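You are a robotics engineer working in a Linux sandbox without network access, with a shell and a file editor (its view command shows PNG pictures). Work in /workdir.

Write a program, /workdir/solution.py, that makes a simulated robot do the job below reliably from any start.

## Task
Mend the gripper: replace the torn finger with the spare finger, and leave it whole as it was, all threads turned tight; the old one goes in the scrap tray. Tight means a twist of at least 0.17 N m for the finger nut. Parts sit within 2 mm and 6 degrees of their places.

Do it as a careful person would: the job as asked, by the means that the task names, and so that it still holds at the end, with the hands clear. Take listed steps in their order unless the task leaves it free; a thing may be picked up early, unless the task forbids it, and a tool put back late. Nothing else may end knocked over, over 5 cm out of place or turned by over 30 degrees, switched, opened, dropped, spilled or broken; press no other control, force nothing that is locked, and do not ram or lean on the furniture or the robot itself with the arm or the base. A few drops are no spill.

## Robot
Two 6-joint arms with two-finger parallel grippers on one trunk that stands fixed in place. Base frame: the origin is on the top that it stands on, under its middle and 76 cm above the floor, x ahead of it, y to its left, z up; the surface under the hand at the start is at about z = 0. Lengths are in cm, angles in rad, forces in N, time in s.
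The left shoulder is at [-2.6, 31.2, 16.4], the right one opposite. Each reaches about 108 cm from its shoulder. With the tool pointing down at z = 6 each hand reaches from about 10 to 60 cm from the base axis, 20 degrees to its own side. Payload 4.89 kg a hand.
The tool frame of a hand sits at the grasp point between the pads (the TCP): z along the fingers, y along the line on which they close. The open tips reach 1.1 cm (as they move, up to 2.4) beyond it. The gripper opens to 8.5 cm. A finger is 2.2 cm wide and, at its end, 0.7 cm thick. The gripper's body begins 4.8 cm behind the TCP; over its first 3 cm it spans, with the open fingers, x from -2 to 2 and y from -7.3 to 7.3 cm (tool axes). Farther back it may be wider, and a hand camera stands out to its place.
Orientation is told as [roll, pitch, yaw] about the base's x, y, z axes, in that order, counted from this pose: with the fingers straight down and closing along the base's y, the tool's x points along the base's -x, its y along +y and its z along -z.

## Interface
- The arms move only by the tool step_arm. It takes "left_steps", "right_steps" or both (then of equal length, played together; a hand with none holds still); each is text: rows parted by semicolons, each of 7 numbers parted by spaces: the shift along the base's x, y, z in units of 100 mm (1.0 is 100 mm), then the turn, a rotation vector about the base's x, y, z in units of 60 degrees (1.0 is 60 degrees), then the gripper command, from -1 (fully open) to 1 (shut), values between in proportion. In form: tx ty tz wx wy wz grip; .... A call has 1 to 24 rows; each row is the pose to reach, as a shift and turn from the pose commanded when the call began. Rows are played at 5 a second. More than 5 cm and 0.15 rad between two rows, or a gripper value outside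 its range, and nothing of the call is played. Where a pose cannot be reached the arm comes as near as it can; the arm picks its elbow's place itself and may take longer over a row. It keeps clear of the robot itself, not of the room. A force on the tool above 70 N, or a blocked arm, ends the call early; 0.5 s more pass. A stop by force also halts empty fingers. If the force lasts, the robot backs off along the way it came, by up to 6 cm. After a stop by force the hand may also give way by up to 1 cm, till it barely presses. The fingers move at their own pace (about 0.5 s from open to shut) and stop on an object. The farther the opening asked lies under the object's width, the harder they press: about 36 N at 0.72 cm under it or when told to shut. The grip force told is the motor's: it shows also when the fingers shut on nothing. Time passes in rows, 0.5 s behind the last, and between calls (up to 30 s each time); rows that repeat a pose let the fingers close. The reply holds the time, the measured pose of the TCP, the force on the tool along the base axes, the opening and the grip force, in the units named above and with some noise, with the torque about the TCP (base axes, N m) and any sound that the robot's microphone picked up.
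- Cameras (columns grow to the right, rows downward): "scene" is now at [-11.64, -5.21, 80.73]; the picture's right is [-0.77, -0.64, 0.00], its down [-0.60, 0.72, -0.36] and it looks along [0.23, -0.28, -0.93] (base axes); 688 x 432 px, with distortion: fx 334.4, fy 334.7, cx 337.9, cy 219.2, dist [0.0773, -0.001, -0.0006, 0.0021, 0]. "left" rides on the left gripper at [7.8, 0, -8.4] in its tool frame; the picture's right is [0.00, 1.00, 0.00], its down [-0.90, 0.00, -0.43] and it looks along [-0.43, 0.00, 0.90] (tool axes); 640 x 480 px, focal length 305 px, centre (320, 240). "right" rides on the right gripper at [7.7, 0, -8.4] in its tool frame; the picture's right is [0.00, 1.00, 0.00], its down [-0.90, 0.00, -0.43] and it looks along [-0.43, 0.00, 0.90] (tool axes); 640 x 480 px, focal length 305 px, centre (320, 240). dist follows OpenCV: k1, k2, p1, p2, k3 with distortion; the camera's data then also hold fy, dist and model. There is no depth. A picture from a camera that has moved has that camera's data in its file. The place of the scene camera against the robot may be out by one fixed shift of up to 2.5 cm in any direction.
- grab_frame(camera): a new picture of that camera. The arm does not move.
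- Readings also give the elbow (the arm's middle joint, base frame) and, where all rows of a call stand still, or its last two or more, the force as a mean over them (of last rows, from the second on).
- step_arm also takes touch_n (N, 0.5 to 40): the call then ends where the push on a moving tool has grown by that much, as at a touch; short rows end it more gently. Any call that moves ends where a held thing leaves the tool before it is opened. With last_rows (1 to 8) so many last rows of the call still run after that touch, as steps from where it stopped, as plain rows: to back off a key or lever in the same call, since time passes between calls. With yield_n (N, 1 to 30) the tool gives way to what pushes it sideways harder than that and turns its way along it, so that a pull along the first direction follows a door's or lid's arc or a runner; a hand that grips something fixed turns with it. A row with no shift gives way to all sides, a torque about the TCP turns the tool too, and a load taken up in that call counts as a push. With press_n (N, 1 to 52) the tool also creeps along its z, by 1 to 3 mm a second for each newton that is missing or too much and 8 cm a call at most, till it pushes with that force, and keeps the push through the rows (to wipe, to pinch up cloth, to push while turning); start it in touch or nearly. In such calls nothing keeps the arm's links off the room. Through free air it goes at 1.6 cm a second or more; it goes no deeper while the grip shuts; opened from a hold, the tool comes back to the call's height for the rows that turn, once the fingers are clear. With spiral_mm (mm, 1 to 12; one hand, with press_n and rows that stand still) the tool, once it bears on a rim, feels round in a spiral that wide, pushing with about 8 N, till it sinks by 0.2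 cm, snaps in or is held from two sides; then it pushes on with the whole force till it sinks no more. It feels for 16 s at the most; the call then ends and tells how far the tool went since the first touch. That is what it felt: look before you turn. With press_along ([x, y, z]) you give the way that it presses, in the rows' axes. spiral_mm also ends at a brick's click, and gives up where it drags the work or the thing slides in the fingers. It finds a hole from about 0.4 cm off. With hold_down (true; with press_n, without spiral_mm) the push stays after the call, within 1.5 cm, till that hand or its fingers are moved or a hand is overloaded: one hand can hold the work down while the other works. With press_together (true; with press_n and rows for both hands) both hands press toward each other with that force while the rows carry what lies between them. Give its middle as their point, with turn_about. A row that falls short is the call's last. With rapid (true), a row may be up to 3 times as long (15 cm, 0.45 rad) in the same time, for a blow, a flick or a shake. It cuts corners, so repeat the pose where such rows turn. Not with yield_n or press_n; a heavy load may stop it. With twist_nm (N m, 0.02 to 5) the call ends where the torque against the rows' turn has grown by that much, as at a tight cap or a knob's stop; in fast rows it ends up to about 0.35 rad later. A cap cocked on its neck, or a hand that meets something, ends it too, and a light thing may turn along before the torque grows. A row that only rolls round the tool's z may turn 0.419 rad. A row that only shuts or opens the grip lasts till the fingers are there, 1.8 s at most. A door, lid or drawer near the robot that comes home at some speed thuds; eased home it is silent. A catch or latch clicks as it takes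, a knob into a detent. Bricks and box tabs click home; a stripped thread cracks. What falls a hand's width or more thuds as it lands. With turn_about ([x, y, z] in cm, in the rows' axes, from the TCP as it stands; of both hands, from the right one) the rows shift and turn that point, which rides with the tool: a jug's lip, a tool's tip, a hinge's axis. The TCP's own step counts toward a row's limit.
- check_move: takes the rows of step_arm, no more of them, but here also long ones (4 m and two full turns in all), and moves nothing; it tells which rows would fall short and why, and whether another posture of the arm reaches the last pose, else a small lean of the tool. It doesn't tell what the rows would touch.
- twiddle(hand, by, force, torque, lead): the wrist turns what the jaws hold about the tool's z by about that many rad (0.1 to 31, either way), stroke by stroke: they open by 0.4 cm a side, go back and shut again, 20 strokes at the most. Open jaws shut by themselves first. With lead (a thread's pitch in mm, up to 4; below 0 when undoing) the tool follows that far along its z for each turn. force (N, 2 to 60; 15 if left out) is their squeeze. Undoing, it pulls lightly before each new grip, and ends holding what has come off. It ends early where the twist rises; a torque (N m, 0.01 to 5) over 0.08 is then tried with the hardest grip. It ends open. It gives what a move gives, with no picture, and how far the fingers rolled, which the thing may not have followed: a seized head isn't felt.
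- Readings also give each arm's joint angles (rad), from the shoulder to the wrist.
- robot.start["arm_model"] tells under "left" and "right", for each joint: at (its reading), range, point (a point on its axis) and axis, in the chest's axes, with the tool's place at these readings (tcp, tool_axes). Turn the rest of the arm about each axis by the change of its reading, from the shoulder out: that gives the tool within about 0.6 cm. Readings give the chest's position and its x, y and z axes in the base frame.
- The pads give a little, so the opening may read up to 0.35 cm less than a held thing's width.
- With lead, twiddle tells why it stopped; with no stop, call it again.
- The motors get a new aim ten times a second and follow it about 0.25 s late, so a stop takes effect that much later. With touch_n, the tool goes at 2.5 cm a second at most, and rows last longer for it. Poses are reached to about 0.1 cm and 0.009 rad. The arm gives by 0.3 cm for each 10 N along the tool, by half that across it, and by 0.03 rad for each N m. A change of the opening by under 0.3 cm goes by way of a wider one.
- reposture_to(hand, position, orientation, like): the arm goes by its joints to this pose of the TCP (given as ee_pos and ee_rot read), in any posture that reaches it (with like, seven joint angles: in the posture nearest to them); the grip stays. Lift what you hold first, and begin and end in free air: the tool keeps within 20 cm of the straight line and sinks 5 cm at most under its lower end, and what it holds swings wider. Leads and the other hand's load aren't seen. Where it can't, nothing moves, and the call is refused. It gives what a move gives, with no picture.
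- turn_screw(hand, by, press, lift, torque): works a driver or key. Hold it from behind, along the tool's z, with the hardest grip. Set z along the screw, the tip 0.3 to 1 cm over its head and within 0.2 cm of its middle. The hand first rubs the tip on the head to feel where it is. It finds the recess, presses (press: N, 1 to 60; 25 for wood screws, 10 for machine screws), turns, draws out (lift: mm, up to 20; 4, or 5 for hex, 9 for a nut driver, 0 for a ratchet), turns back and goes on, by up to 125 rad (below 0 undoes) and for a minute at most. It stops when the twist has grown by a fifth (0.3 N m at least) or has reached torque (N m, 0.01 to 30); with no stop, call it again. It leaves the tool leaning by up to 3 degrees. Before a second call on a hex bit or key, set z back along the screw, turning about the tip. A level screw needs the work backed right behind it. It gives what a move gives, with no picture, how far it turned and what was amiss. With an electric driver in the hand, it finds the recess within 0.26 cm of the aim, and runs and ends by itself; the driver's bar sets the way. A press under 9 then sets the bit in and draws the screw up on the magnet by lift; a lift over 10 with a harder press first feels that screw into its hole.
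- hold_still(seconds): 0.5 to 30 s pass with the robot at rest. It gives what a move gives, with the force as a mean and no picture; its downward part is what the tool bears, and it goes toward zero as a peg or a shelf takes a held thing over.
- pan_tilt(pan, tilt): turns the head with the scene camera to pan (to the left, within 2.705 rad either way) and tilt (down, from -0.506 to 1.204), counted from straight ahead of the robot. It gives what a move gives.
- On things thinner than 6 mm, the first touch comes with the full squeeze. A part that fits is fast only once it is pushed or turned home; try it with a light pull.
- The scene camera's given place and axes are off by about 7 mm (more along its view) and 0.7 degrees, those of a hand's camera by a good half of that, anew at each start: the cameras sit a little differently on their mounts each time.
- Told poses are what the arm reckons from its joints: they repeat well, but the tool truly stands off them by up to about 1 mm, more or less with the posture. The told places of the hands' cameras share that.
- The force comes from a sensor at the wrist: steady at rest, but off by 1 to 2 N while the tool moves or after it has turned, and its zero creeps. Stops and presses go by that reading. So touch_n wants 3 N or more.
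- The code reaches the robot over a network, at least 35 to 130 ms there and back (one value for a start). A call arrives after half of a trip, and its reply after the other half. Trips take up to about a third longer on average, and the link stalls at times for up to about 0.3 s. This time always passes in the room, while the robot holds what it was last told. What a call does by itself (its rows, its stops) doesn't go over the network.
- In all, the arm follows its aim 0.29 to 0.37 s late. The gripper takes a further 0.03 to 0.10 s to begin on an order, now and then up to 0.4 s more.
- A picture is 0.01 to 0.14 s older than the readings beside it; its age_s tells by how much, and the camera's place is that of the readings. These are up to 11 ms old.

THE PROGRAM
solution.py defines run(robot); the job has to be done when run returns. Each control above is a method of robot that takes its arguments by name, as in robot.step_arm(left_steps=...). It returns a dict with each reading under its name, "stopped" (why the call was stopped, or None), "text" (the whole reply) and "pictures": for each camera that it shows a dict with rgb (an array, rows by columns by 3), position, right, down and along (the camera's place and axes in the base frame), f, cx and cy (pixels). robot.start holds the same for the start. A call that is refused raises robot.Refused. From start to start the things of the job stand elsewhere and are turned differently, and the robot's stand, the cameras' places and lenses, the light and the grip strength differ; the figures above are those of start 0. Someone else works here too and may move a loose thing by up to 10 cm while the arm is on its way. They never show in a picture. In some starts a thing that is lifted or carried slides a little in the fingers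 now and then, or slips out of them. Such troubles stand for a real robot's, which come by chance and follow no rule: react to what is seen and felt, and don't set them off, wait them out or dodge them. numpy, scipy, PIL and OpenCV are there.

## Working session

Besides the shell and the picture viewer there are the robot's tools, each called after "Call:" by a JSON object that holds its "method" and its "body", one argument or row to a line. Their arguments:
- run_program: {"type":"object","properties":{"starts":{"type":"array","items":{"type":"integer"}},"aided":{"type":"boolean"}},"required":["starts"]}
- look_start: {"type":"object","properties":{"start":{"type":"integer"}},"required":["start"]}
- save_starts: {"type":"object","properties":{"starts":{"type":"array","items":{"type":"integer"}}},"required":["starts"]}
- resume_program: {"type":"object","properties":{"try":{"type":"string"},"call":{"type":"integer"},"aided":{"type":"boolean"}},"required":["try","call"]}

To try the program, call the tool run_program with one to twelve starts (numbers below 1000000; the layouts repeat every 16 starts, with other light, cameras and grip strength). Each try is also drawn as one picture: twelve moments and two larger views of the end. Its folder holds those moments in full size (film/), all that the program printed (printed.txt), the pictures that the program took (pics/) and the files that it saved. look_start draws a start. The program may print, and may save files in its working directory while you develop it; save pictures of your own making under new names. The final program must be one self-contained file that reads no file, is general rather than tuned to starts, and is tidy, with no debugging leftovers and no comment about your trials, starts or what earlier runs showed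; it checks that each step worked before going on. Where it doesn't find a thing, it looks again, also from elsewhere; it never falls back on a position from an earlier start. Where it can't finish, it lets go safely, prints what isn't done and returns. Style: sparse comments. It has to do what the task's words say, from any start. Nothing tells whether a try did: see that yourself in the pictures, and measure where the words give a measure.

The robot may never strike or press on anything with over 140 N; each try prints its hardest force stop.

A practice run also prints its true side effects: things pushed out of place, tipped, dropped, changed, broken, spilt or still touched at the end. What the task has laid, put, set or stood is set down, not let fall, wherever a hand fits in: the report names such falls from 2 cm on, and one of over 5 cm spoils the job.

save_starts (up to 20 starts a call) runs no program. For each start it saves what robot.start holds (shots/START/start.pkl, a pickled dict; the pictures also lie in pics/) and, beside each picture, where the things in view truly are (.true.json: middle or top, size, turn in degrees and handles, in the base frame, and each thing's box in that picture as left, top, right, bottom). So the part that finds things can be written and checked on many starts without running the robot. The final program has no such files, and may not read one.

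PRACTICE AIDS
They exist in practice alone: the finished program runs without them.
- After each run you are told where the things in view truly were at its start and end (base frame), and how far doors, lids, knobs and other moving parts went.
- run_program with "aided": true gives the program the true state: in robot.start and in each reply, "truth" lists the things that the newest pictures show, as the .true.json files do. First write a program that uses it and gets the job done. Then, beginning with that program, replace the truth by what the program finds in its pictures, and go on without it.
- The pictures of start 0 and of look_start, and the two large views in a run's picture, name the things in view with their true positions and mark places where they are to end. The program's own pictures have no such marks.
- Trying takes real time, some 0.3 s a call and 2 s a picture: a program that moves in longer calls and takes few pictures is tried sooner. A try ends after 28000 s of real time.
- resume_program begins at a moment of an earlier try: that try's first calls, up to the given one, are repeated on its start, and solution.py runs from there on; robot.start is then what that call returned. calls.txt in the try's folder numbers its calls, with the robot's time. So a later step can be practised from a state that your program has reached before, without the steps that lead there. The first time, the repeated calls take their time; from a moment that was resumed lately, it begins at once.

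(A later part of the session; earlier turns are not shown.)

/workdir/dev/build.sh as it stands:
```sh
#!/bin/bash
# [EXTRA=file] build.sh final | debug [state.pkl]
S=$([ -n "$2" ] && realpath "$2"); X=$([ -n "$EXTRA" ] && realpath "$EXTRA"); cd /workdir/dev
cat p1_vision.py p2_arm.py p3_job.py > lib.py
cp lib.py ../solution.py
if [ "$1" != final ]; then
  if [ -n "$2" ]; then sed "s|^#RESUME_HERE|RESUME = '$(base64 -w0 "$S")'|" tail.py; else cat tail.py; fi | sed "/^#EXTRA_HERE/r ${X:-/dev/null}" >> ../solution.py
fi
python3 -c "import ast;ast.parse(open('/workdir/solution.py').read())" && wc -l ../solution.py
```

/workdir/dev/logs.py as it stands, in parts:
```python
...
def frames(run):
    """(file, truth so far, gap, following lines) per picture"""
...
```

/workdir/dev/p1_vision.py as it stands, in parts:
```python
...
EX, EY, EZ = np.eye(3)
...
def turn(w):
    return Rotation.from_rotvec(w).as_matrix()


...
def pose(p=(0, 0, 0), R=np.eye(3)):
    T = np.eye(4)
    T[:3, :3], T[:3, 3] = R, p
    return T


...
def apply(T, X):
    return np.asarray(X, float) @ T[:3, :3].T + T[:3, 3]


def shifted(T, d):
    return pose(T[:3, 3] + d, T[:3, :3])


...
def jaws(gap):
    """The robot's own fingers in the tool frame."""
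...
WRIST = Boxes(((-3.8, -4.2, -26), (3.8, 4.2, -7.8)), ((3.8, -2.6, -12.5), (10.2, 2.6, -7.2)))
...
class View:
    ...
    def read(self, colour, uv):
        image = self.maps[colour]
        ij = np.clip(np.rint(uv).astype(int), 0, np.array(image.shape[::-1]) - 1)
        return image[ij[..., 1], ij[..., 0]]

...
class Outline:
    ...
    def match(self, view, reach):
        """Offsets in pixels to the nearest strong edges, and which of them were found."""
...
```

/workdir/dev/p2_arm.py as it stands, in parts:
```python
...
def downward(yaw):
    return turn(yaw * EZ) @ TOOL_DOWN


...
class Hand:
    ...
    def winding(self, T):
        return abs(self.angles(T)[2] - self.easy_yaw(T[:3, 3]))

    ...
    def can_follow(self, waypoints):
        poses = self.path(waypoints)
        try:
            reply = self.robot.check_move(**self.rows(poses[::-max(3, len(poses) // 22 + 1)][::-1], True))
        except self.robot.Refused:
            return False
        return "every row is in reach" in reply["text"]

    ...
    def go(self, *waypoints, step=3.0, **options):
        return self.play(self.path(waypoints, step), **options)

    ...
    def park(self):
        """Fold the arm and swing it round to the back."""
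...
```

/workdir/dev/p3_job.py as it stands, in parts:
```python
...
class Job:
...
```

View /workdir/runs/024_start205/film.png

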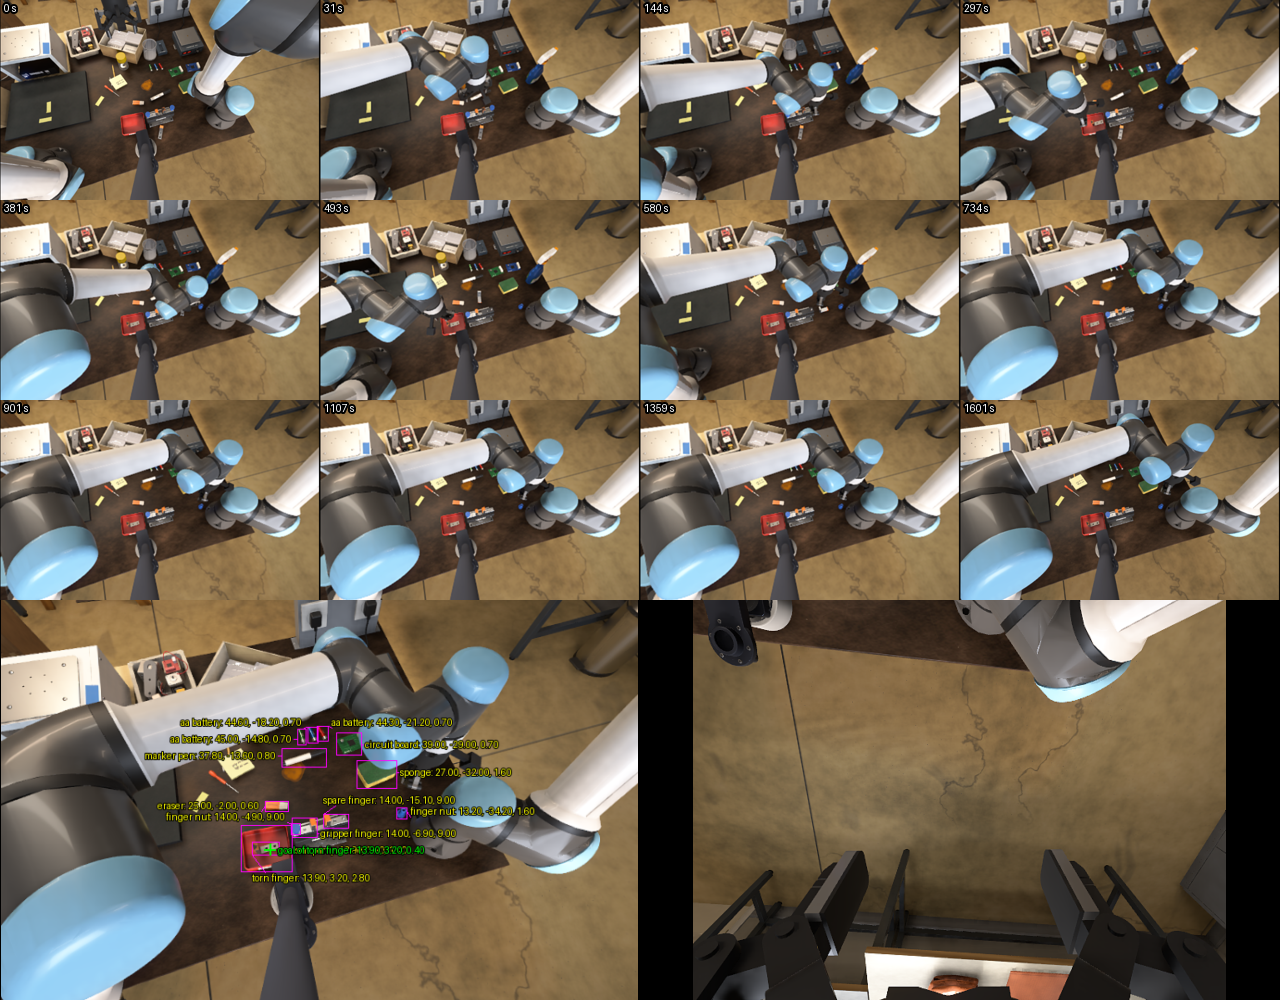

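```bash
cd /workdir/runs/024_start212; sed -n 137,192p log.txt | cut -c1-250
```

```text
== find spare finger
[96] 349.0 step l [17.23, -24.93, 14.98] [0.004, 0.0, 1.063] gap 3.48 F [0.3, -0.3, 1.6] M [0.06, 0.04, 0.02]  
[97] pic spare [15.2, -25.5, 0.9] 174.0 90
   spot_part (7.7s): spare finger 0.91 [ 15.228 -25.573   0.935] 173 90 | 0.91 [ 15.228 -25.573   0.935] 173 90 | 0.58 [ 16.573 -18.701   0.745] -80 139
#  found 97 spare finger [ 15.2 -25.6   0.9] 90
== fetch spare finger
== pick_up spare finger
== nudge spare finger
[98] check:  row 2 (row 2: the arm would meet the other arm; short by 2.5 cm and 0.087 rad; no clear posture reaches the last pose from here; it does with 
[99] check:  row 6 (row 6: the arm would meet the other arm; short by 4.3 cm and 0.0 rad; no clear posture reaches the last pose from here; it does with th
[103] 366.0 step l [10.36, -25.6, 9.03] [0.004, 0.0, -1.571] gap 0.0 F [-5.7, -0.6, -3.8] M [0.02, -0.84, -0.13]  
[104] 367.2 step l [10.38, -25.58, 7.01] [0.004, 0.0, -1.571] gap 0.0 F [-5.4, -0.9, -3.8] M [0.08, -0.78, -0.13]  
[105] 371.8 step l [13.95, -25.61, 2.87] [0.004, 0.0, -1.571] gap 0.0 F [-0.3, 1.0, -0.8] M [-0.15, -0.05, -0.01] 5  
!! pick_up: Blocked the spare finger lies where it cannot be gripped
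!! fetch: Blocked the spare finger lies where it cannot be gripped
!! fit_spare: Blocked the spare finger lies where it cannot be gripped
== recover
[106] 373.3 step l [13.97, -25.62, 7.05] [-0.003, -0.002, -1.571] gap 0.0 F [-0.5, 0.3, -1.1] M [-0.06, -0.09, -0.02]  
== fit_spare
   state 106
== find spare finger
[108] 375.2 step l [13.68, -28.64, 14.99] [-0.002, -0.002, -2.032] gap 0.0 F [-1.5, 0.3, -0.9] M [-0.06, -0.22, -0.05]  
[109] pic 
   spot_part (8.0s): spare finger 0.86 [ 15.151 -25.54    0.863] 173 90 | 0.86 [ 15.151 -25.54    0.863] 173 90 | 0.51 [ 36.553 -31.445   2.425] -90 0
#  found 109 spare finger [ 15.2 -25.5   0.9] 90
== fetch spare finger
== pick_up spare finger
== nudge spare finger
[110] check:  row 6 (row 6: the arm would meet the robot's body; short by 2.0 cm and 0.332 rad; no clear posture reaches the last pose from here; it does wi
[111] check:  row 9 (row 9: the arm would meet the other arm; short by 3.5 cm and 0.0 rad; no clear posture reaches the last pose from here; it does with th
[112] check:  row 7, 8 (row 7: the arm would meet the other arm; short by 1.5 cm and 0.384 rad; no clear posture reaches the last pose from here)
[113] check:  row 11, 12 (row 11: the arm would meet the other arm; short by 5.8 cm and 0.0 rad; no clear posture reaches the last pose from here)
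[114] check:  row 6 (row 6: the arm would meet the other arm; short by 1.6 cm and 0.279 rad; no clear posture reaches the last pose from here; it does with 
[115] check:  row 9 (row 9: the arm would meet the other arm; short by 3.7 cm and 0.0 rad; no clear posture reaches the last pose from here; it does with th
[116] check:  row 5 (row 5: the arm would meet the robot's body; short by 2.0 cm and 0.279 rad; no clear posture reaches the last pose from here; it does wi
[117] check:  row 7, 8 (row 7: the arm would meet the other arm; short by 0.4 cm and 0.0 rad; no clear posture reaches the last pose from here; it does with
[118] check:  row 4 (row 4: the arm would meet the robot's body; short by 2.0 cm and 0.192 rad; no clear posture reaches the last pose from here; it does wi
[119] check:  row 7 (row 7: the arm would meet the other arm; short by 3.4 cm and 0.0 rad; no clear posture reaches the last pose from here; it does with th
[120] check:  row 2 (row 2: the arm would meet the other arm; short by 4.0 cm and 0.157 rad; no clear posture reaches the last pose from here; it does with 
[121] check:  row 6 (row 6: the arm would meet the other arm; short by 8.0 cm and 0.0 rad; no clear posture reaches the last pose from here; it does with th
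[122] check:  row 3 (row 3: the arm would meet the other arm; short by 1.6 cm and 0.14 rad; no clear posture reaches the last pose from here; it does with t
[123] check:  row 7 (row 7: the arm would meet the other arm; short by 3.4 cm and 0.0 rad; no clear posture reaches the last pose from here; it does with th
[124] check:  row 5 (row 5: the arm would meet the other arm; short by 1.6 cm and 0.209 rad; no clear posture reaches the last pose from here; it does with 
[125] check:  row 8 (row 8: the arm would meet the other arm; short by 8.9 cm and 0.0 rad; no clear posture reaches the last pose from here; it does with th
[129] 395.0 step l [20.2, -24.51, 7.54] [0.417, -0.171, 0.482] gap 0.0 F [5.8, 0.1, 5.7] M [-0.3, 0.72, 0.47]  
[130] 399.4 step l [16.91, -25.92, 3.41] [0.418, -0.171, 0.49] gap 0.0 F [0.9, 0.5, 0.0] M [-0.06, 0.12, 0.05] 5  
!! pick_up: Blocked the spare finger lies where it cannot be gripped
!! fetch: Blocked the spare finger lies where it cannot be gripped
!! fit_spare: Blocked the spare finger lies where it cannot be gripped
== recover
[131] 400.3 step l [16.91, -25.9, 4.36] [0.417, -0.169, 0.491] gap 0.0 F [0.6, 0.3, 0.2] M [-0.05, 0.07, 0.02]  
!! recover: Blocked the left arm stopped short (out of reach)
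== recover
[132] 401.3 step l [16.91, -25.91, 4.35] [0.417, -0.169, 0.491] gap 0.0 F [0.5, 0.7, 0.0] M [-0.08, 0.07, 0.02]  
!! recover: Blocked the left arm stopped short (out of reach)
== recover
```

View /workdir/runs/024_start212/film.png

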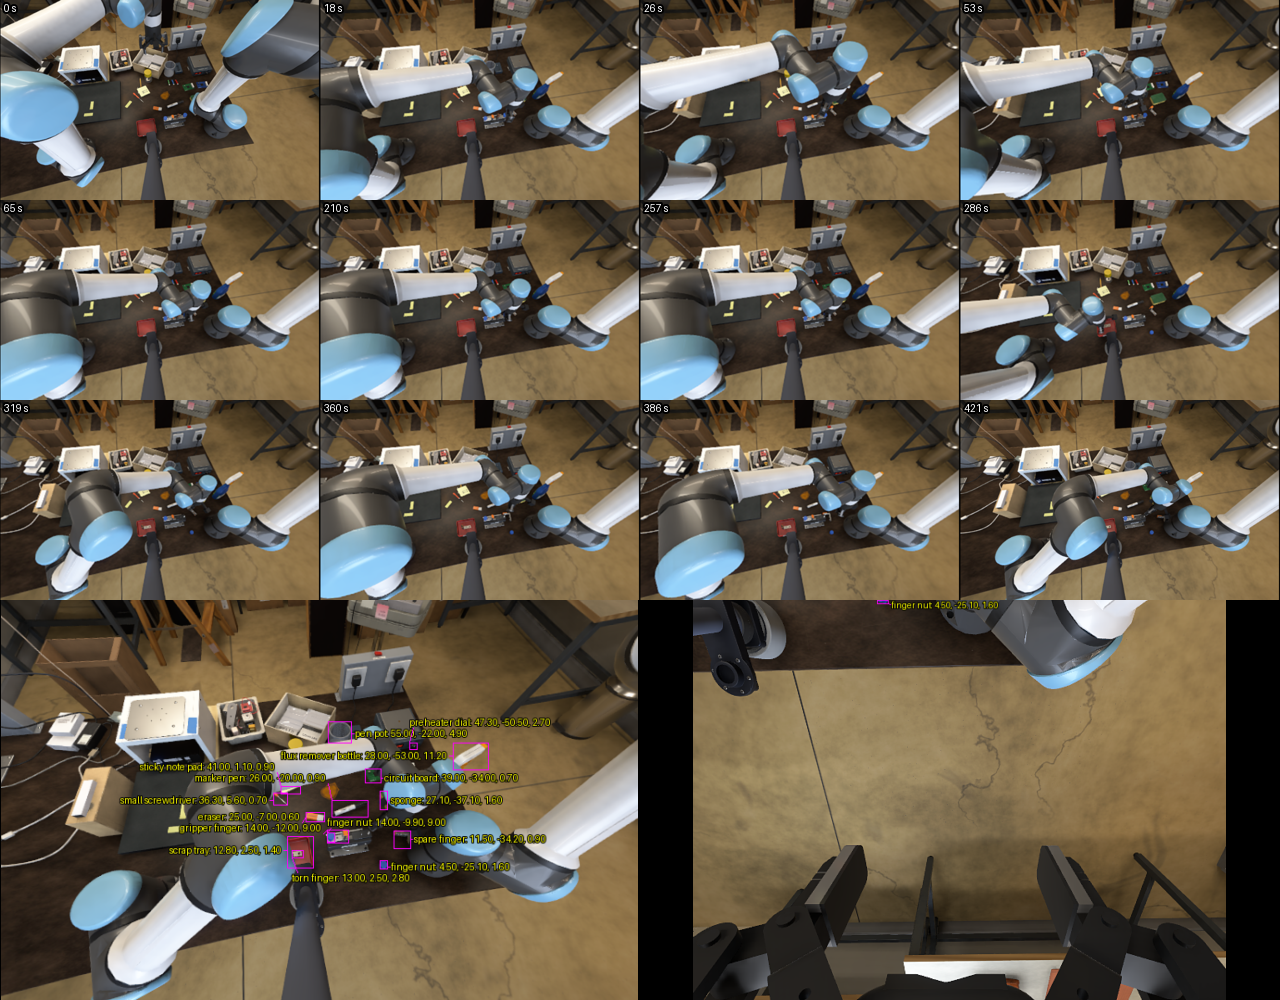

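```bash
cd /workdir; cat > dev/t_moves.py <<'EOF'
import re, glob, numpy as np
for d in sorted(glob.glob('/workdir/runs/0[12]*')):
    try: L = open(d + '/log.txt').read().splitlines()
    except: continue
    last = {}; held = None; out = []; touched = set()
    for l in L:
        m = re.match(r'== (grip|nudge) (\w+)', l)
        if m: held = m.group(2)
        if 'step' in l and ' gap ' in l and held:
            g = float(re.search(r'gap (-?[\d.]+)', l).group(1))
            if g < 2.5: touched.add(held)
        if l.startswith('#  drop'): touched.add(l.split()[2])
        if l.startswith('== find') : held_was = held; held = None
        if '] pic' in l:
            for name, c, yaw, tilt in re.findall(r'(\w+) \[([-\d., ]+)\] (\S+) (\d+)', l):
                c = np.array(eval(c))
                if name == 'nut' and c[2] > 8.5 and abs(c[0]-14) < .3: continue
                if name in last and np.linalg.norm(c - last[name][0]) > 1.5 and c[2] < 4 and last[name][0][2] < 4 and name not in touched:
                    out.append(f"{name} {last[name][0][:2]}->{c[:2]} d={np.linalg.norm((c-last[name][0])[:2]):.1f} tilt {last[name][1]}->{tilt}")
                last[name] = c, tilt; touched.discard(name) if name != held else None
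    if out: print(d[14:], '; '.join(out))
EOF
python3 dev/t_moves.py | cut -c1-330
```

```text
015_start2 nut [  4.  -27.1]->[  5.  -19.1] d=8.1 tilt 0->78
015_start4 nut [  8.4 -28.4]->[ 14.9 -27.9] d=6.5 tilt 0->79
016_start3 nut [ 19.5 -23.6]->[ 13.7 -23.3] d=5.8 tilt 0->0
020_start105 nut [ 19.5 -23.5]->[ 24.3 -24.1] d=4.8 tilt 0->79
020_start113 nut [  5.5 -21.6]->[  8.3 -26.9] d=6.0 tilt 0->2
023_start207 nut [ 12.8 -20.9]->[  4.5 -22.9] d=8.5 tilt 0->0
024_start211 scrap [12.8  7.5]->[12.8  9.2] d=1.7 tilt 0->0
```

```bash
cd /workdir; cat > dev/t_moves.py <<'EOF'
import re, glob, sys, numpy as np
for d in sorted(glob.glob('/workdir/runs/' + sys.argv[1])):
    try: L = open(d + '/log.txt').read().splitlines()
    except: continue
    seq = {'nut': [], 'spare': [], 'scrap': []}
    for l in L:
        if '] pic' in l:
            for name, c, yaw, tilt in re.findall(r'(\w+) \[([-\d., ]+)\] (\S+) (\d+)', l):
                c = np.array(eval(c))
                if name in seq and c[2] < 3.3 and (not seq[name] or np.linalg.norm(c[:2] - seq[name][-1][0]) > 1.2):
                    seq[name].append((c[:2], tilt))
    print(d[14:], ' | '.join(k + ' ' + ' > '.join(f"({c[0]:.0f},{c[1]:.0f}){'' if t == '0' else '/' + t}" for c, t in v) for k, v in seq.items()))
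EOF
python3 dev/t_moves.py '0[12][0156]*' | cut -c1-200
```

```text
015_start0 nut (18,-29) | spare (3,-27) | scrap (13,2)
015_start12 nut (12,-24) | spare (-1,-14) > (5,-21) | scrap (13,8)
015_start2 nut (4,-27) > (5,-19)/78 > (18,-34)/79 > (0,-29) | spare (8,-20) > (20,-34) | scrap (13,-2)
015_start4 nut (8,-28) > (15,-28)/79 | spare (18,-31) | scrap (13,2)
015_start5 nut  | spare (5,-13) | scrap (13,8)
015_start7 nut (8,-24) | spare (17,-21) > (4,-17) | scrap (13,8)
016_start12 nut (12,-24) | spare (-1,-14) > (5,-21) | scrap (13,8)
016_start3 nut (20,-24) > (14,-23) | spare (12,-26) | scrap (13,8)
016_start4 nut (6,-28)/79 > (16,-29)/79 > (8,-28) | spare (18,-31) > (4,-20) | scrap (13,2)
016_start5 nut (12,-24) | spare (5,-13) > (4,-22) | scrap (13,8)
016_start6 nut (5,-20) | spare (13,-22) > (4,-12) | scrap (13,8)
016_start7 nut (8,-23) > (15,-25)/79 > (3,-11)/79 > (16,-26)/79 > (8,-24)/79 > (4,-17) | spare (17,-21) > (4,-16)/90 > (35,-19) | scrap (13,8)
020_start104 nut (4,-17) | spare (12,-23) > (17,-29) | scrap (13,8)
020_start105 nut (20,-24) > (24,-24)/79 > (14,-24) | spare (10,-23) > (14,-27)/90 > (6,-22)/90 > (4,-24) | scrap (13,8)
020_start106 nut (4,-17) | spare (13,-25) | scrap (13,8)
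020_start107 nut (18,-29) | spare (8,-23) > (4,-15) | scrap (13,2)
020_start109 nut (14,-24) | spare (6,-9) > (8,-24) > (4,-17) | scrap (14,3)
020_start110 nut (14,-24) | spare (1,-27) | scrap (13,8)
020_start111 nut (14,-24) | spare (0,-20) | scrap (13,8)
020_start112 nut (14,-29) | spare (3,-27) | scrap (13,2)
020_start113 nut (6,-22) > (8,-27)/2 > (14,-24) | spare (13,-27) | scrap (13,8)
020_start114 nut (4,-27) | spare (8,-20) > (20,-34) | scrap (13,-2)
021_start104 nut  | spare (12,-23) | scrap (13,8)
021_start105 nut  | spare (10,-23) | scrap (13,8)
021_start109 nut  | spare (6,-9) | scrap (14,3)
```

```bash
cd /workdir; cat > dev/extra_reach.py <<'EOF'
def _work(job):
    hand = job.hand
    job.other.park()
    hand.go(pose((25, -25, 25), downward(0)))
    base = job.other.base
    res = []
    for ang, tilt in product((20, 55, 90), (0, 0.45, 0.85)):
        d = turn(np.radians(ang) * EZ) @ EX
        row = []
        for yaw in np.arange(8) * np.pi / 4:
            R = turn(tilt * np.cross(EZ, d)) @ downward(yaw)
            lo, hi = 7.0, 19.0
            for _ in range(4):
                r = (lo + hi) / 2
                T = pose(base + r * d + 2.5 * EZ, R)
                if hand.winding(T) < 3.1 and hand.can_follow([pose((25, -25, 25), R), shifted(T, -10 * R[:, 2]), T]): hi = r
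                else: lo = r
            T = pose(base + hi * d + 2.5 * EZ, R)
            X = np.vstack([apply(T, s.skin) for s in (jaws(4), WRIST)]); X = X[X[:, 2] < 24]
            row.append(f"{hi:.1f}/{np.linalg.norm((X - base)[:, :2], axis=1).min():.1f}")
        print('##', ang, tilt, *row)
Job.work = _work
EOF
EXTRA=dev/extra_reach.py dev/build.sh debug
```

```text
1712 ../solution.py
```

Call:
{"method": "run_program", "body": {
  "starts": [212]
}}

```text
start 212: the program ran to its end; ended at 47 s after 293 calls; force stops 0; side effects: none; picture: runs/025_start212/film.png
truly, at the start (base frame, cm): gripper finger middle [14.0, -12.0, 9.0], turned 90.0 degrees; spare finger middle [18.3, -30.9, 2.4], turned -151.0 degrees; finger nut middle [14.0, -9.9, 9.0], turned -90.0 degrees; finger nut middle [14.0, -22.1, 9.0], turned -90.0 degrees; torn finger middle [14.0, -20.1, 9.0], turned -90.0 degrees; scrap top [12.8, 2.5, 0.4], turned -90.0 degrees; yellow jar lid middle [51.1, -4.4, 8.5], turned -90.0 degrees; washer jar middle [51.1, -4.4, 4.8], turned -90.0 degrees; preheater dial middle [47.3, -50.5, 2.7], turned to 0.0 degrees (shut 0.0, open 180.0); steel washer middle [51.1, -4.5, 1.5], turned -30.0 degrees; pen pot middle [55.0, -22.0, 4.9], turned -90.0 degrees; coupler pack middle [58.3, -10.4, 2.0], turned -124.0 degrees; sticky note pad middle [41.0, 1.1, 0.9], turned -70.0 degrees; parts bag middle [65.6, -14.9, 5.6]; aa battery middle [45.0, -19.8, 0.7], turned 0.0 degrees; yellow pencil middle [46.4, 2.4, 0.4], turned -92.0 degrees
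truly, at the end (base frame, cm): gripper finger middle [14.0, -12.0, 9.0], turned 90.0 degrees; spare finger middle [18.3, -30.9, 2.4], turned -151.0 degrees; finger nut middle [14.0, -9.9, 9.0], turned -90.0 degrees; finger nut middle [14.0, -22.1, 9.0], turned -90.0 degrees; torn finger middle [14.0, -20.1, 9.0], turned -90.0 degrees; scrap top [12.8, 2.5, 0.4], turned -90.0 degrees; marker pen middle [26.0, -20.0, 0.9], turned -78.0 degrees; sponge middle [27.0, -37.0, 1.6]; circuit board middle [39.0, -34.0, 0.7], turned -84.0 degrees; eraser middle [25.0, -7.0, 0.6], turned -110.0 degrees; aa battery middle [44.2, -26.2, 0.7], turned 10.0 degrees; aa battery middle [44.6, -23.2, 0.7], turned 5.0 degrees; flux remover bottle middle [28.0, -53.0, 11.2], turned 110.0 degrees; aa battery middle [45.0, -19.8, 0.7], turned 0.0 degrees; circuit board middle [39.0, -45.0, 0.7], turned -94.0 degrees; pen pot middle [55.0, -22.0, 4.9], turned -90.0 degrees
truly, parts that move: preheater dial turns from 0 (shut) to 180 (open) degrees: 0 at the start, 0 to 0 on the way, 0 at the end
0 drops 293 calls
## 20 0 17.5/7.1 16.8/6.7 16.8/9.5 17.5/10.4 13.8/9.1 13.8/8.8 16.8/9.5 17.5/10.4
## 20 0.45 12.2/6.0 13.0/7.1 14.5/10.4 14.5/10.4 12.2/9.7 13.0/10.3 14.5/10.4 14.5/10.4
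## 20 0.85 12.2/9.5 12.2/9.3 13.0/9.3 19.0/15.3 12.2/9.5 12.2/9.3 13.0/9.3 13.8/10.1
## 55 0 16.8/10.2 17.5/7.0 15.2/6.6 18.2/11.0 16.8/10.2 13.8/9.8 13.8/8.3 18.2/11.0
## 55 0.45 15.2/11.4 12.2/6.0 13.0/8.2 16.0/12.0 15.2/11.4 10.0/7.9 13.0/9.9 16.0/12.0
## 55 0.85 14.5/10.9 10.8/8.3 12.2/9.1 14.5/10.9 14.5/10.9 10.8/8.3 12.2/9.1 14.5/10.9
## 90 0 17.5/10.5 15.2/8.2 18.2/8.0 16.0/8.8 17.5/10.5 16.0/10.3 13.8/10.0 16.0/10.3
## 90 0.45 15.2/11.5 13.8/10.3 12.2/6.2 14.5/10.9 15.2/11.5 13.8/10.3 10.8/9.0 14.5/11.0
## 90 0.85 19.0/15.5 19.0/15.5 19.0/16.7 19.0/15.5 19.0/15.5 19.0/15.5 19.0/16.7 19.0/15.5
```

```bash
cd /workdir/runs/024_start213; n=$(grep -n "drop torn" log.txt | head -1 | cut -d: -f1); sed -n "$((n-8)),$((n+60))p" log.txt | cut -c1-230
```

```text
[46] 264.1 step l [14.01, -12.8, 11.03] [-0.002, -0.002, 1.564] gap 3.41 F [0.2, -0.3, 1.2] M [0.03, 0.03, 0.01] 5  
[47] 266.0 step l [14.02, -12.81, 11.04] [-0.002, -0.002, 1.564] gap 1.79 F [0.24, -0.07, 1.0] M [0.02, 0.04, 0.01]  
[48] pic nut [12.5, -23.9, 1.6] 90.0 0; torn [14.0, -15.1, 9.0] -91.0 0
   spot_in_hand (0.0s): [4.292 0.021 4.5  ] pitch 0.5 merit 0.71 guess [ 4.337 -0.     4.457] pitch -0.2
[49] 268.4 step l [14.02, -12.77, 13.99] [-0.002, -0.002, 1.564] gap 1.79 F [0.2, -0.2, -0.5] M [0.04, 0.03, 0.0]  
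== set_down
[52] 270.4 step l [13.87, -9.95, 18.46] [-0.002, -0.004, 1.564] gap 4.32 F [0.1, 0.01, 0.82] M [0.08, -0.02, 0.02]  
[53] 272.4 step l [13.87, -9.96, 18.45] [-0.002, -0.004, 1.564] gap 0.0 F [-0.15, -0.56, 0.78] M [0.08, -0.03, 0.01]  
#  drop torn finger [ 13.8 -14.3  14. ]
!! set_down: Slipped test drop
!! scrap_torn_finger: Slipped test drop
== recover
== scrap_torn_finger
   state 53
== grip torn finger
[55] 273.8 step l [14.01, -12.82, 15.16] [0.0, 0.0, 1.564] gap 3.41 F [0.1, 0.1, 0.1] M [-0.03, 0.03, 0.01]  
[56] 276.6 step l [14.03, -12.84, 10.97] [0.0, 0.0, 1.564] gap 3.41 F [0.0, 0.0, 0.6] M [0.0, 0.01, 0.02] 5  
[57] 278.8 step l [14.03, -12.84, 10.97] [0.0, 0.0, 1.564] gap 0.0 F [0.15, -0.22, 0.47] M [0.06, -0.02, 0.01]  
[58] 280.6 step l [14.03, -12.84, 10.97] [0.0, 0.0, 1.564] gap 3.41 F [-0.13, -0.33, 0.59] M [0.06, 0.0, 0.0]  
!! grip: Missed the jaws missed the torn finger
!! scrap_torn_finger: Missed the jaws missed the torn finger
== recover
[59] 282.1 step l [13.95, -12.8, 15.17] [0.0, 0.0, 1.564] gap 3.41 F [-0.7, 0.0, 0.3] M [-0.01, -0.1, -0.01]  
== scrap_torn_finger
   state 59
== find scrap tray
[61] 284.7 step l [14.18, 10.77, 15.01] [0.0, 0.0, 1.171] gap 3.41 F [-0.6, -1.8, 1.1] M [0.27, -0.08, 0.0]  
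[62] pic torn [13.5, -12.6, 9.6] -82.0 81
   spot_tray (0.0s): scrap tray 0.95 [12.831  7.518  1.333] 90 0 | 0.33 [11.823  8.476  1.4  ] 180 0
[64] 286.2 step l [13.59, 10.92, 14.9] [0.0, -0.002, 1.354] gap 3.41 F [0.4, -1.0, 1.1] M [0.16, 0.07, 0.0]  
[65] pic 
   spot_part (4.4s): torn finger 0.59 [24.987 -1.506  2.982] -113 81 | 0.49 [31.711 17.668  2.425] -43 0 | 0.43 [38.718  6.641  0.902] -163 90
[67] 294.1 step l [16.29, 6.99, 14.95] [0.004, 0.002, -0.147] gap 3.41 F [-2.5, -4.3, 6.5] M [0.65, -0.28, -0.03]  
[68] pic 
   spot_part (3.0s): torn finger 0.59 [ 24.13  -13.593   0.735] 78 139 | 0.58 [ 25.66  -12.865   2.441] 103 0 | 0.58 [10.707 -7.249  0.755] -89 139
[70] 300.9 step l [12.2, 4.05, 14.94] [0.0, 0.003, -1.746] gap 3.41 F [-4.1, -7.8, 12.2] M [1.18, -0.43, -0.05]  
[71] pic 
   spot_part (3.3s): torn finger 0.51 [  5.396 -12.195   2.998] -149 81 | 0.50 [-0.784  4.226  0.749] -156 139 | 0.47 [11.211 -6.984  0.741] -97 139
   spot_part (0.0s): torn finger 
   spot_part (0.0s): torn finger 
   spot_part (0.0s): torn finger 
   inspect (11.0s): False
   scrapped (11.2s): False
== find torn finger
[73] 306.7 step l [13.99, -10.87, 27.02] [0.0, 0.002, -1.866] gap 3.41 F [-4.9, -8.5, 12.0] M [1.29, -0.52, -0.06]  
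[74] pic 
   spot_part (7.2s): torn finger 0.89 [  4.663 -13.159   2.412] 26 0 | 0.89 [  4.665 -13.16    2.411] 26 0 | 0.64 [  3.793 -13.551   0.748] 28 139
[76] 316.2 step l [1.87, -16.45, 15.02] [0.004, 0.0, -2.153] gap 3.41 F [-5.5, -9.4, 12.8] M [1.43, -0.6, -0.06]  
[77] pic 
   spot_part (4.0s): torn finger 0.86 [  4.667 -13.311   2.389] 27 0 | 0.86 [  4.667 -13.311   2.389] 27 0 | 0.47 [  3.958 -13.458   0.714] 24 139
[79] 323.9 step l [6.75, -15.39, 15.01] [-0.002, -0.002, -0.555] gap 3.41 F [-3.6, -6.4, 8.2] M [0.96, -0.41, -0.03]  
[80] pic 
   spot_part (2.7s): torn finger 0.90 [  4.68  -13.349   2.382] 28 0 | 0.89 [  4.677 -13.346   2.389] 27 0 | 0.69 [40.197  2.44   2.427] -162 0
[82] 332.2 step l [1.23, -12.14, 15.0] [0.0, 0.004, 2.887] gap 3.41 F [-4.7, -10.6, 14.7] M [1.59, -0.49, -0.06]  
[83] 333.5 step l [0.72, -11.86, 15.0] [0.0, 0.003, 2.629] gap 3.41 F [-5.9, -9.7, 13.6] M [1.47, -0.65, -0.07]  
[84] pic 
   spot_part (2.6s): torn finger 0.80 [  4.667 -13.306   2.392] 27 0 | 0.80 [  4.667 -13.306   2.392] 27 0 | 0.56 [-2.221 -1.958  2.424] 0 0
   spot_part (5.0s): torn finger 0.87 [  4.686 -13.3     2.577] 27 1 | 0.80 [  4.616 -13.348   2.579] 27 2 | 0.72 [  4.697 -13.555   2.542] 27 9
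   refit torn finger 0.25 [  2.664 -12.277   3.79 ] 157 57
   refit torn finger 0.14 [  3.579 -13.967   3.895] -16 116
   refit torn finger 0.22 [  3.046 -13.246   2.837] 109 83
   refit torn finger 0.26 [  3.162 -13.821   3.765] 32 43
   spot_part (5.3s): torn finger 0.90 [  4.668 -13.345   2.446] 27 1 | 0.56 [  4.633 -13.22    3.17 ] 28 7 | 0.52 [  5.217 -13.291   2.819] 29 16
   refit torn finger 0.35 [  3.051 -12.842   3.153] 168 70
   refit torn finger 0.34 [  3.219 -13.199   3.017] -173 70
   refit torn finger 0.23 [  3.266 -13.797   3.715] -140 64
   refit torn finger 0.33 [  3.502 -13.793   2.972] -140 69
   spot_part (6.1s): torn finger 0.70 [  4.82  -13.115   2.503] 28 8 | 0.69 [  4.75  -14.039   2.516] 26 25 | 0.58 [  4.361 -14.04    3.246] 21 32
   refit torn finger 0.28 [  4.718 -14.811   1.584] 30 149
```

```bash
cd /workdir/runs/024_start213; ls pics | head -30; python3 - <<'EOF'
from PIL import Image
import glob
fs=sorted(glob.glob('pics/*left.png'))
print(len(fs))
EOF
```

```text
000_left.json
000_left.png
000_right.json
000_right.png
000_scene.json
000_scene.png
007_left.json
007_left.png
011_left.json
011_left.png
014_left.json
014_left.png
018_left.json
018_left.png
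021_left.json
021_left.png
025_left.json
025_left.png
028_left.json
028_left.png
034_left.json
034_left.png
042_left.json
042_left.png
047_left.json
047_left.png
057_left.json
057_left.png
072_left.json
072_left.png
138
```

```bash
cd /workdir/dev; cat logs.py off.py mont.py | head -120
```

```text
from off import *
import re,glob
def frames(run):
    """(file, truth so far, gap, following lines) per picture"""
    L=open(run+'/log.txt').read().splitlines(); fs=sorted(glob.glob(run+'/pics/*_left.png'))[1:]
    o=re.search(r"offset \[(.*?)\] \[(.*?)\]",'\n'.join(L))
    off=pose(np.array(o[1].split(),float),turn(np.array(o[2].split(),float))) if o else np.eye(4)
    truth={}; gap=8.5; out=[]; k=0
    for i,l in enumerate(L):
        if m:=re.search(r' l \[.*gap ([\d.]+)',l): gap=float(m[1])
        if re.match(r'\[\d+\] pic',l):
            for m in re.finditer(r'(\w+) \[(.*?)\] (\S+) (\d+)',l[6:]): truth[m[1]]=(np.array(m[2].split(','),float),float(m[3]),int(m[4]))
            j=i+1
            while j<len(L) and not L[j].startswith('['): j+=1
            if k<len(fs): out.append(dict(f=fs[k],truth=dict(truth),gap=gap,lines=L[i+1:j],off=off,n=l.split()[0]))
            k+=1
    return out
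import sys,json,time; sys.path.insert(0,'/workdir/dev')
from p1_vision import *
np.set_printoptions(precision=3,suppress=True,linewidth=170)
MOUNT=pose([7.68,0,-8.45],np.array([[0,1,0],[-.9023,0,-.431],[-.431,0,.9023]]).T)
MOUNT[:3,:3]=Rotation.from_matrix(MOUNT[:3,:3]).as_matrix()
def load(f,gap=8.5,off=None):
    j=json.load(open(f[:-4]+'.json')); j['rgb']=cv2.imread(f)[:,:,::-1]
    v=View(j); v.tool=v.told@inv(MOUNT); v.screens=[(jaws(gap),v.tool)]
    if off is not None: v.offset=off
    return v
def draw(v,things,boxes=(),crop=True,size=400):
    lines=[Outline(v,s,T) for s,T in things]
    if crop:
        uv=np.vstack([v.project(apply(T,s.solid.skin)) for s,T in things]); c=(uv.min(0)+uv.max(0))/2; S=max(np.ptp(uv,axis=0).max()/2+12,30); W=H=size
    else: c=np.array([320,240.]); S=320; W,H=size,size*3//4
    z=W/2/S; o=np.array([W/2,H/2])
    im=cv2.warpAffine(v.rgb[:,:,::-1].astype(np.uint8),np.array([[z,0,o[0]-z*c[0]],[0,z,o[1]-z*c[1]]]),(W,H),flags=cv2.INTER_CUBIC)
    P=lambda p:tuple(np.clip(np.round((p-c)*z+o),-9999,9999).astype(int).tolist())
    for l in lines:
        for p,n,b in zip(l.uv,l.normal,l.bright): cv2.line(im,P(p),P(p+n*3/z),(0,255,255) if b else (0,255,0),1)
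    for B,T in boxes:
        for lo,hi in zip(B.lo,B.hi):
            C=np.array(list(product(*zip(lo,hi)))); uv=v.project(apply(T,C))
            for i,k in combinations(range(8),2):
                if bin(i^k).count('1')==1: cv2.line(im,P(uv[i]),P(uv[k]),(255,0,255),1)
    return im
def sheet(tiles,cols,f='/workdir/pics/a.png'):
    tiles=list(tiles)
    while len(tiles)%cols: tiles.append(tiles[0]*0)
    cv2.imwrite(f,np.vstack([np.hstack(tiles[i:i+cols]) for i in range(0,len(tiles),cols)]))
def desc(s,T): return f"mid {apply(T,s.middle)} yaw {np.degrees(np.arctan2(T[1,0],T[0,0])):.1f} lean {np.degrees(lean(T)):.1f}"
import sys,cv2,numpy as np
out=sys.argv[1]; cols=int(sys.argv[2]); sc=float(sys.argv[3])
ims=[]
for f in sys.argv[4:]:
    if ':' in f:
        n,b=f.split(':'); x0,y0,x1,y1=map(int,b.split(',')); im=cv2.imread(n)[y0:y1,x0:x1]
    else: n=f; im=cv2.imread(f)
    im=cv2.resize(im,None,fx=sc,fy=sc,interpolation=cv2.INTER_CUBIC if sc>1 else cv2.INTER_AREA)
    cv2.putText(im,'/'.join(n.split('/')[-3::2])[:-4],(3,14),0,0.45,(0,255,0),1)
    ims.append(im)
H=max(i.shape[0] for i in ims); W=max(i.shape[1] for i in ims)
ims=[cv2.copyMakeBorder(i,0,H-i.shape[0],0,W-i.shape[1],0) for i in ims]
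while len(ims)%cols: ims.append(np.zeros_like(ims[0]))
cv2.imwrite(out,np.vstack([np.hstack(ims[i:i+cols]) for i in range(0,len(ims),cols)]))
```

```bash
cd /workdir/dev; python3 - <<'EOF'
from logs import *
for r in ('024_start213','024_start211'):
    fr=frames('/workdir/runs/'+r)
    print(r,[(f['n'],f['f'][-12:-9]) for f in fr[10:24]])
EOF
cd /workdir/runs/024_start211; grep -n -E "^(!!|##|#  |Stopped)" log.txt | grep -v "travel" | cut -c1-150 | head -30
```

```text
024_start213 [('[48]', '057'), ('[62]', '072'), ('[65]', '075'), ('[68]', '079'), ('[71]', '082'), ('[74]', '086'), ('[77]', '089'), ('[80]', '093'), ('[84]', '097'), ('[88]', '102'), ('[91]', '106'), ('[94]', '109'), ('[98]', '114'), ('[101]', '118')]
024_start211 [('[49]', '059'), ('[57]', '067'), ('[60]', '070'), ('[63]', '074'), ('[66]', '077'), ('[69]', '081'), ('[72]', '084'), ('[75]', '088'), ('[79]', '092'), ('[82]', '096'), ('[85]', '099'), ('[89]', '104'), ('[92]', '107'), ('[95]', '110')]
50:#  drop nut [ 19.5 -23.4   3.6]
51:!! set_down: Slipped test drop
52:!! put_down: Slipped test drop
53:!! remove_nut: Slipped test drop
62:#  found 44 nut [ 12.9 -19.    1.6] 180
75:#  drop torn finger [13.2 -3.  14. ]
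76:!! set_down: Slipped test drop
77:!! scrap_torn_finger: Slipped test drop
222:## found 114 torn finger [12.1  3.7  1. ] 143
235:#  drop torn finger [11.5  6.8  7.3]
236:!! set_down: Slipped test drop
237:!! scrap_torn_finger: Slipped test drop
311:## found 152 torn finger [12.1  3.7  1. ] 143
324:#  drop torn finger [12.8 12.4  9.7]
325:!! set_down: Slipped test drop
326:!! scrap_torn_finger: Slipped test drop
400:## found 190 torn finger [14.5  3.6  1. ] 143
460:!! scrap_torn_finger: Blocked the torn finger is not in the scrap tray
874:!! find: Failure the torn finger was not found
875:!! scrap_torn_finger: Failure the torn finger was not found
1202:!! find: Failure the torn finger was not found
1203:!! scrap_torn_finger: Failure the torn finger was not found
1576:!! find: Failure the torn finger was not found
1577:!! scrap_torn_finger: Failure the torn finger was not found
1580:Stopped: the torn finger was not found. Not done: put the torn finger in the scrap tray, fit the spare finger, screw its nut on tight, tighten th
```

```bash
cd /workdir/runs/024_start211; sed -n 400,462p log.txt | cut -c1-200; cd /workdir/dev;  python3 - <<'EOF'
from logs import *
fr=frames('/workdir/runs/024_start211')
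print([(f['n'],f['f'][-12:-9]) for f in fr if 188<int(f['n'][1:-1])<225])
EOF
```

```text
## found 190 torn finger [14.5  3.6  1. ] 143
== pick_up torn finger
== grip torn finger
[193] 629.4 step l [14.04, 1.01, 7.47] [0.005, 0.004, -1.736] gap 3.46 F [-0.5, 0.9, -0.5] M [-0.16, -0.08, 0.01]  
[194] pic 
   refit torn finger 0.78 [14.507  3.546  0.964] 80 143
[195] 632.3 step l [14.06, 1.02, 3.3] [0.005, 0.004, -1.736] gap 3.46 F [0.4, 0.8, 0.7] M [-0.12, 0.04, 0.0] 5  
[196] 634.3 step l [14.06, 1.03, 3.32] [0.003, -0.004, -1.737] gap 1.82 F [-0.04, 1.01, 1.24] M [-0.17, -0.03, 0.0]  
[197] pic 
   spot_in_hand (0.0s): [ 5.679 -0.003  1.554] pitch -143.4 merit 0.73 guess [5.647 0.    1.627] pitch -143.3
== set_down
[200] 637.0 step l [12.86, 6.8, 7.17] [0.0, -0.08, -1.574] gap 1.82 F [-0.2, 0.3, -0.5] M [-0.04, -0.02, -0.01]  
[201] pic torn [12.9, 9.1, 4.6] 90.0 137
   refit scrap tray 0.92 [12.814  9.123  1.374] 89 0
[202] 639.4 step l [12.89, 6.74, 4.87] [0.0, -0.08, -1.576] gap 1.82 F [0.0, -0.1, -0.4] M [0.0, 0.0, 0.0] 3  
[203] 642.1 step l [12.92, 6.77, 3.7] [0.0, -0.079, -1.576] gap 1.82 F [-0.1, -1.4, 0.5] M [0.18, -0.04, -0.01] 3 stopped in row 11 (left hand): TOUCH 
[204] 644.1 step l [12.93, 6.77, 3.7] [0.0, -0.08, -1.576] gap 3.4 F [-0.1, -1.02, 0.2] M [0.11, -0.02, 0.0]  
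[205] 645.6 step l [12.94, 6.8, 7.75] [0.0, -0.08, -1.576] gap 3.4 F [0.3, 0.4, 0.1] M [-0.04, 0.04, -0.01]  
== find scrap tray
[207] 647.3 step l [12.14, 5.68, 15.06] [-0.003, -0.002, -1.74] gap 3.4 F [0.3, 0.3, -0.2] M [-0.05, 0.03, 0.0]  
[208] pic torn [13.0, 9.1, 1.1] 90.0 138
   spot_tray (0.0s): scrap tray 0.93 [12.857  9.144  1.362] 89 0 | 0.28 [13.859  8.153  1.4  ] 179 0
[210] 648.7 step l [12.09, 5.71, 14.92] [0.0, -0.003, -1.785] gap 3.4 F [0.3, 0.1, 0.2] M [-0.02, 0.02, 0.02]  
[211] pic 
   spot_part (2.5s): torn finger 0.56 [ 26.033 -12.895   2.428] 103 0 | 0.55 [12.942  9.18   0.77 ] 90 139 | 0.54 [12.942  9.179  0.769] 90 139
   refit torn finger 0.56 [12.968  9.207  1.148] 90 139
[213] 654.9 step l [9.38, 9.65, 14.91] [-0.002, -0.002, 2.998] gap 3.4 F [-0.5, 0.3, -0.2] M [-0.08, -0.13, 0.03]  
[214] pic 
   spot_part (3.5s): torn finger 0.64 [17.232 -7.332  2.423] 90 0 | 0.57 [15.661 -7.735  0.901] -90 90 | 0.54 [17.088 -8.288  0.731] 88 139
[216] 664.1 step l [15.69, 8.58, 14.91] [-0.002, -0.004, -0.443] gap 3.4 F [0.8, -2.1, 0.2] M [0.35, 0.14, -0.07]  
[217] 665.5 step l [16.32, 8.49, 15.02] [-0.002, -0.002, -0.185] gap 3.4 F [0.6, -2.5, 0.6] M [0.43, 0.13, -0.09]  
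[218] pic 
   spot_part (3.4s): torn finger 0.57 [ 24.308 -12.967   0.762] 79 139 | 0.50 [ 25.788 -12.736   2.42 ] 99 0 | 0.46 [ 29.319 -27.973   2.427] -61 0
   spot_part (5.2s): torn finger 0.44 [13.101 10.573  3.841] 81 45 | 0.43 [13.05 10.21  3.33] 87 17 | 0.42 [12.999  9.622  3.001] 86 8
   refit torn finger 0.26 [13.068 10.141  3.182] 86 17
   refit torn finger 0.25 [13.015  9.648  3.104] 86 8
   refit torn finger 0.37 [15.031  5.202  2.333] -8 62
   refit torn finger 0.36 [11.007  5.768  2.868] -177 31
   spot_part (5.3s): torn finger 0.43 [15.261  9.139  2.612] 88 76 | 0.42 [12.933  7.541  3.661] 98 37 | 0.41 [14.811  5.4    2.754] 0 156
   refit torn finger 0.24 [14.947  5.554  2.607] 1 147
   refit torn finger 0.27 [10.907  5.743  3.167] 174 144
   refit torn finger 0.29 [10.305  4.956  0.864] -168 135
   refit torn finger 0.37 [15.261  9.139  2.676] 90 71
   spot_part (6.2s): torn finger 0.48 [15.522  5.416  3.153] -76 60 | 0.44 [14.052  5.701  3.173] -5 31 | 0.41 [10.782  5.614  2.786] -179 28
   refit torn finger 0.24 [11.38   5.168  2.281] -174 158
   refit torn finger 0.32 [15.098  5.709  2.562] -5 75
   refit torn finger 0.20 [10.942  6.536  3.35 ] 176 164
   refit torn finger 0.24 [14.034  9.425  2.644] 89 144
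   refit torn finger 0.48 [12.985  9.201  1.181] 90 139
   refit torn finger 0.45 [12.965  9.22   1.   ] 90 139
   refit torn finger 0.25 [14.43   4.846  2.994] -179 81
   refit torn finger 0.22 [12.945 10.837  2.515] -91 0
   refit torn finger 0.23 [15.986  8.578  0.824] 86 90
   refit torn finger 0.26 [14.822  5.124  0.967] -1 90
   refit torn finger 0.18 [13.676  5.321  0.914] -1 90
   refit torn finger 0.24 [10.426  5.326  0.874] 180 90
   refit torn finger 0.20 [11.066  5.41   2.456] -156 0
   refit torn finger 0.24 [10.419  5.334  0.88 ] 180 90
   inspect (27.3s): torn finger 0.48 [12.985  9.201  1.181] 90 139
   scrapped (27.4s): False
!! scrap_torn_finger: Blocked the torn finger is not in the scrap tray
== recover
[219] 688.0 step l [16.28, 8.5, 19.12] [-0.002, -0.002, -0.187] gap 3.4 F [1.0, -2.9, -0.1] M [0.49, 0.19, -0.09]  
[('[190]', '214'), ('[194]', '218'), ('[197]', '221'), ('[201]', '225'), ('[208]', '233'), ('[211]', '236'), ('[214]', '239'), ('[218]', '243'), ('[222]', '248')]
```

```bash
cd /workdir; R=runs/024_start211/pics; S=runs/024_start213/pics; python3 dev/mont.py pics/a.png 3 0.66 $R/233_left.png $R/236_left.png $R/239_left.png $R/243_left.png $S/086_left.png $S/102_left.png
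```

```text
(no output)
```

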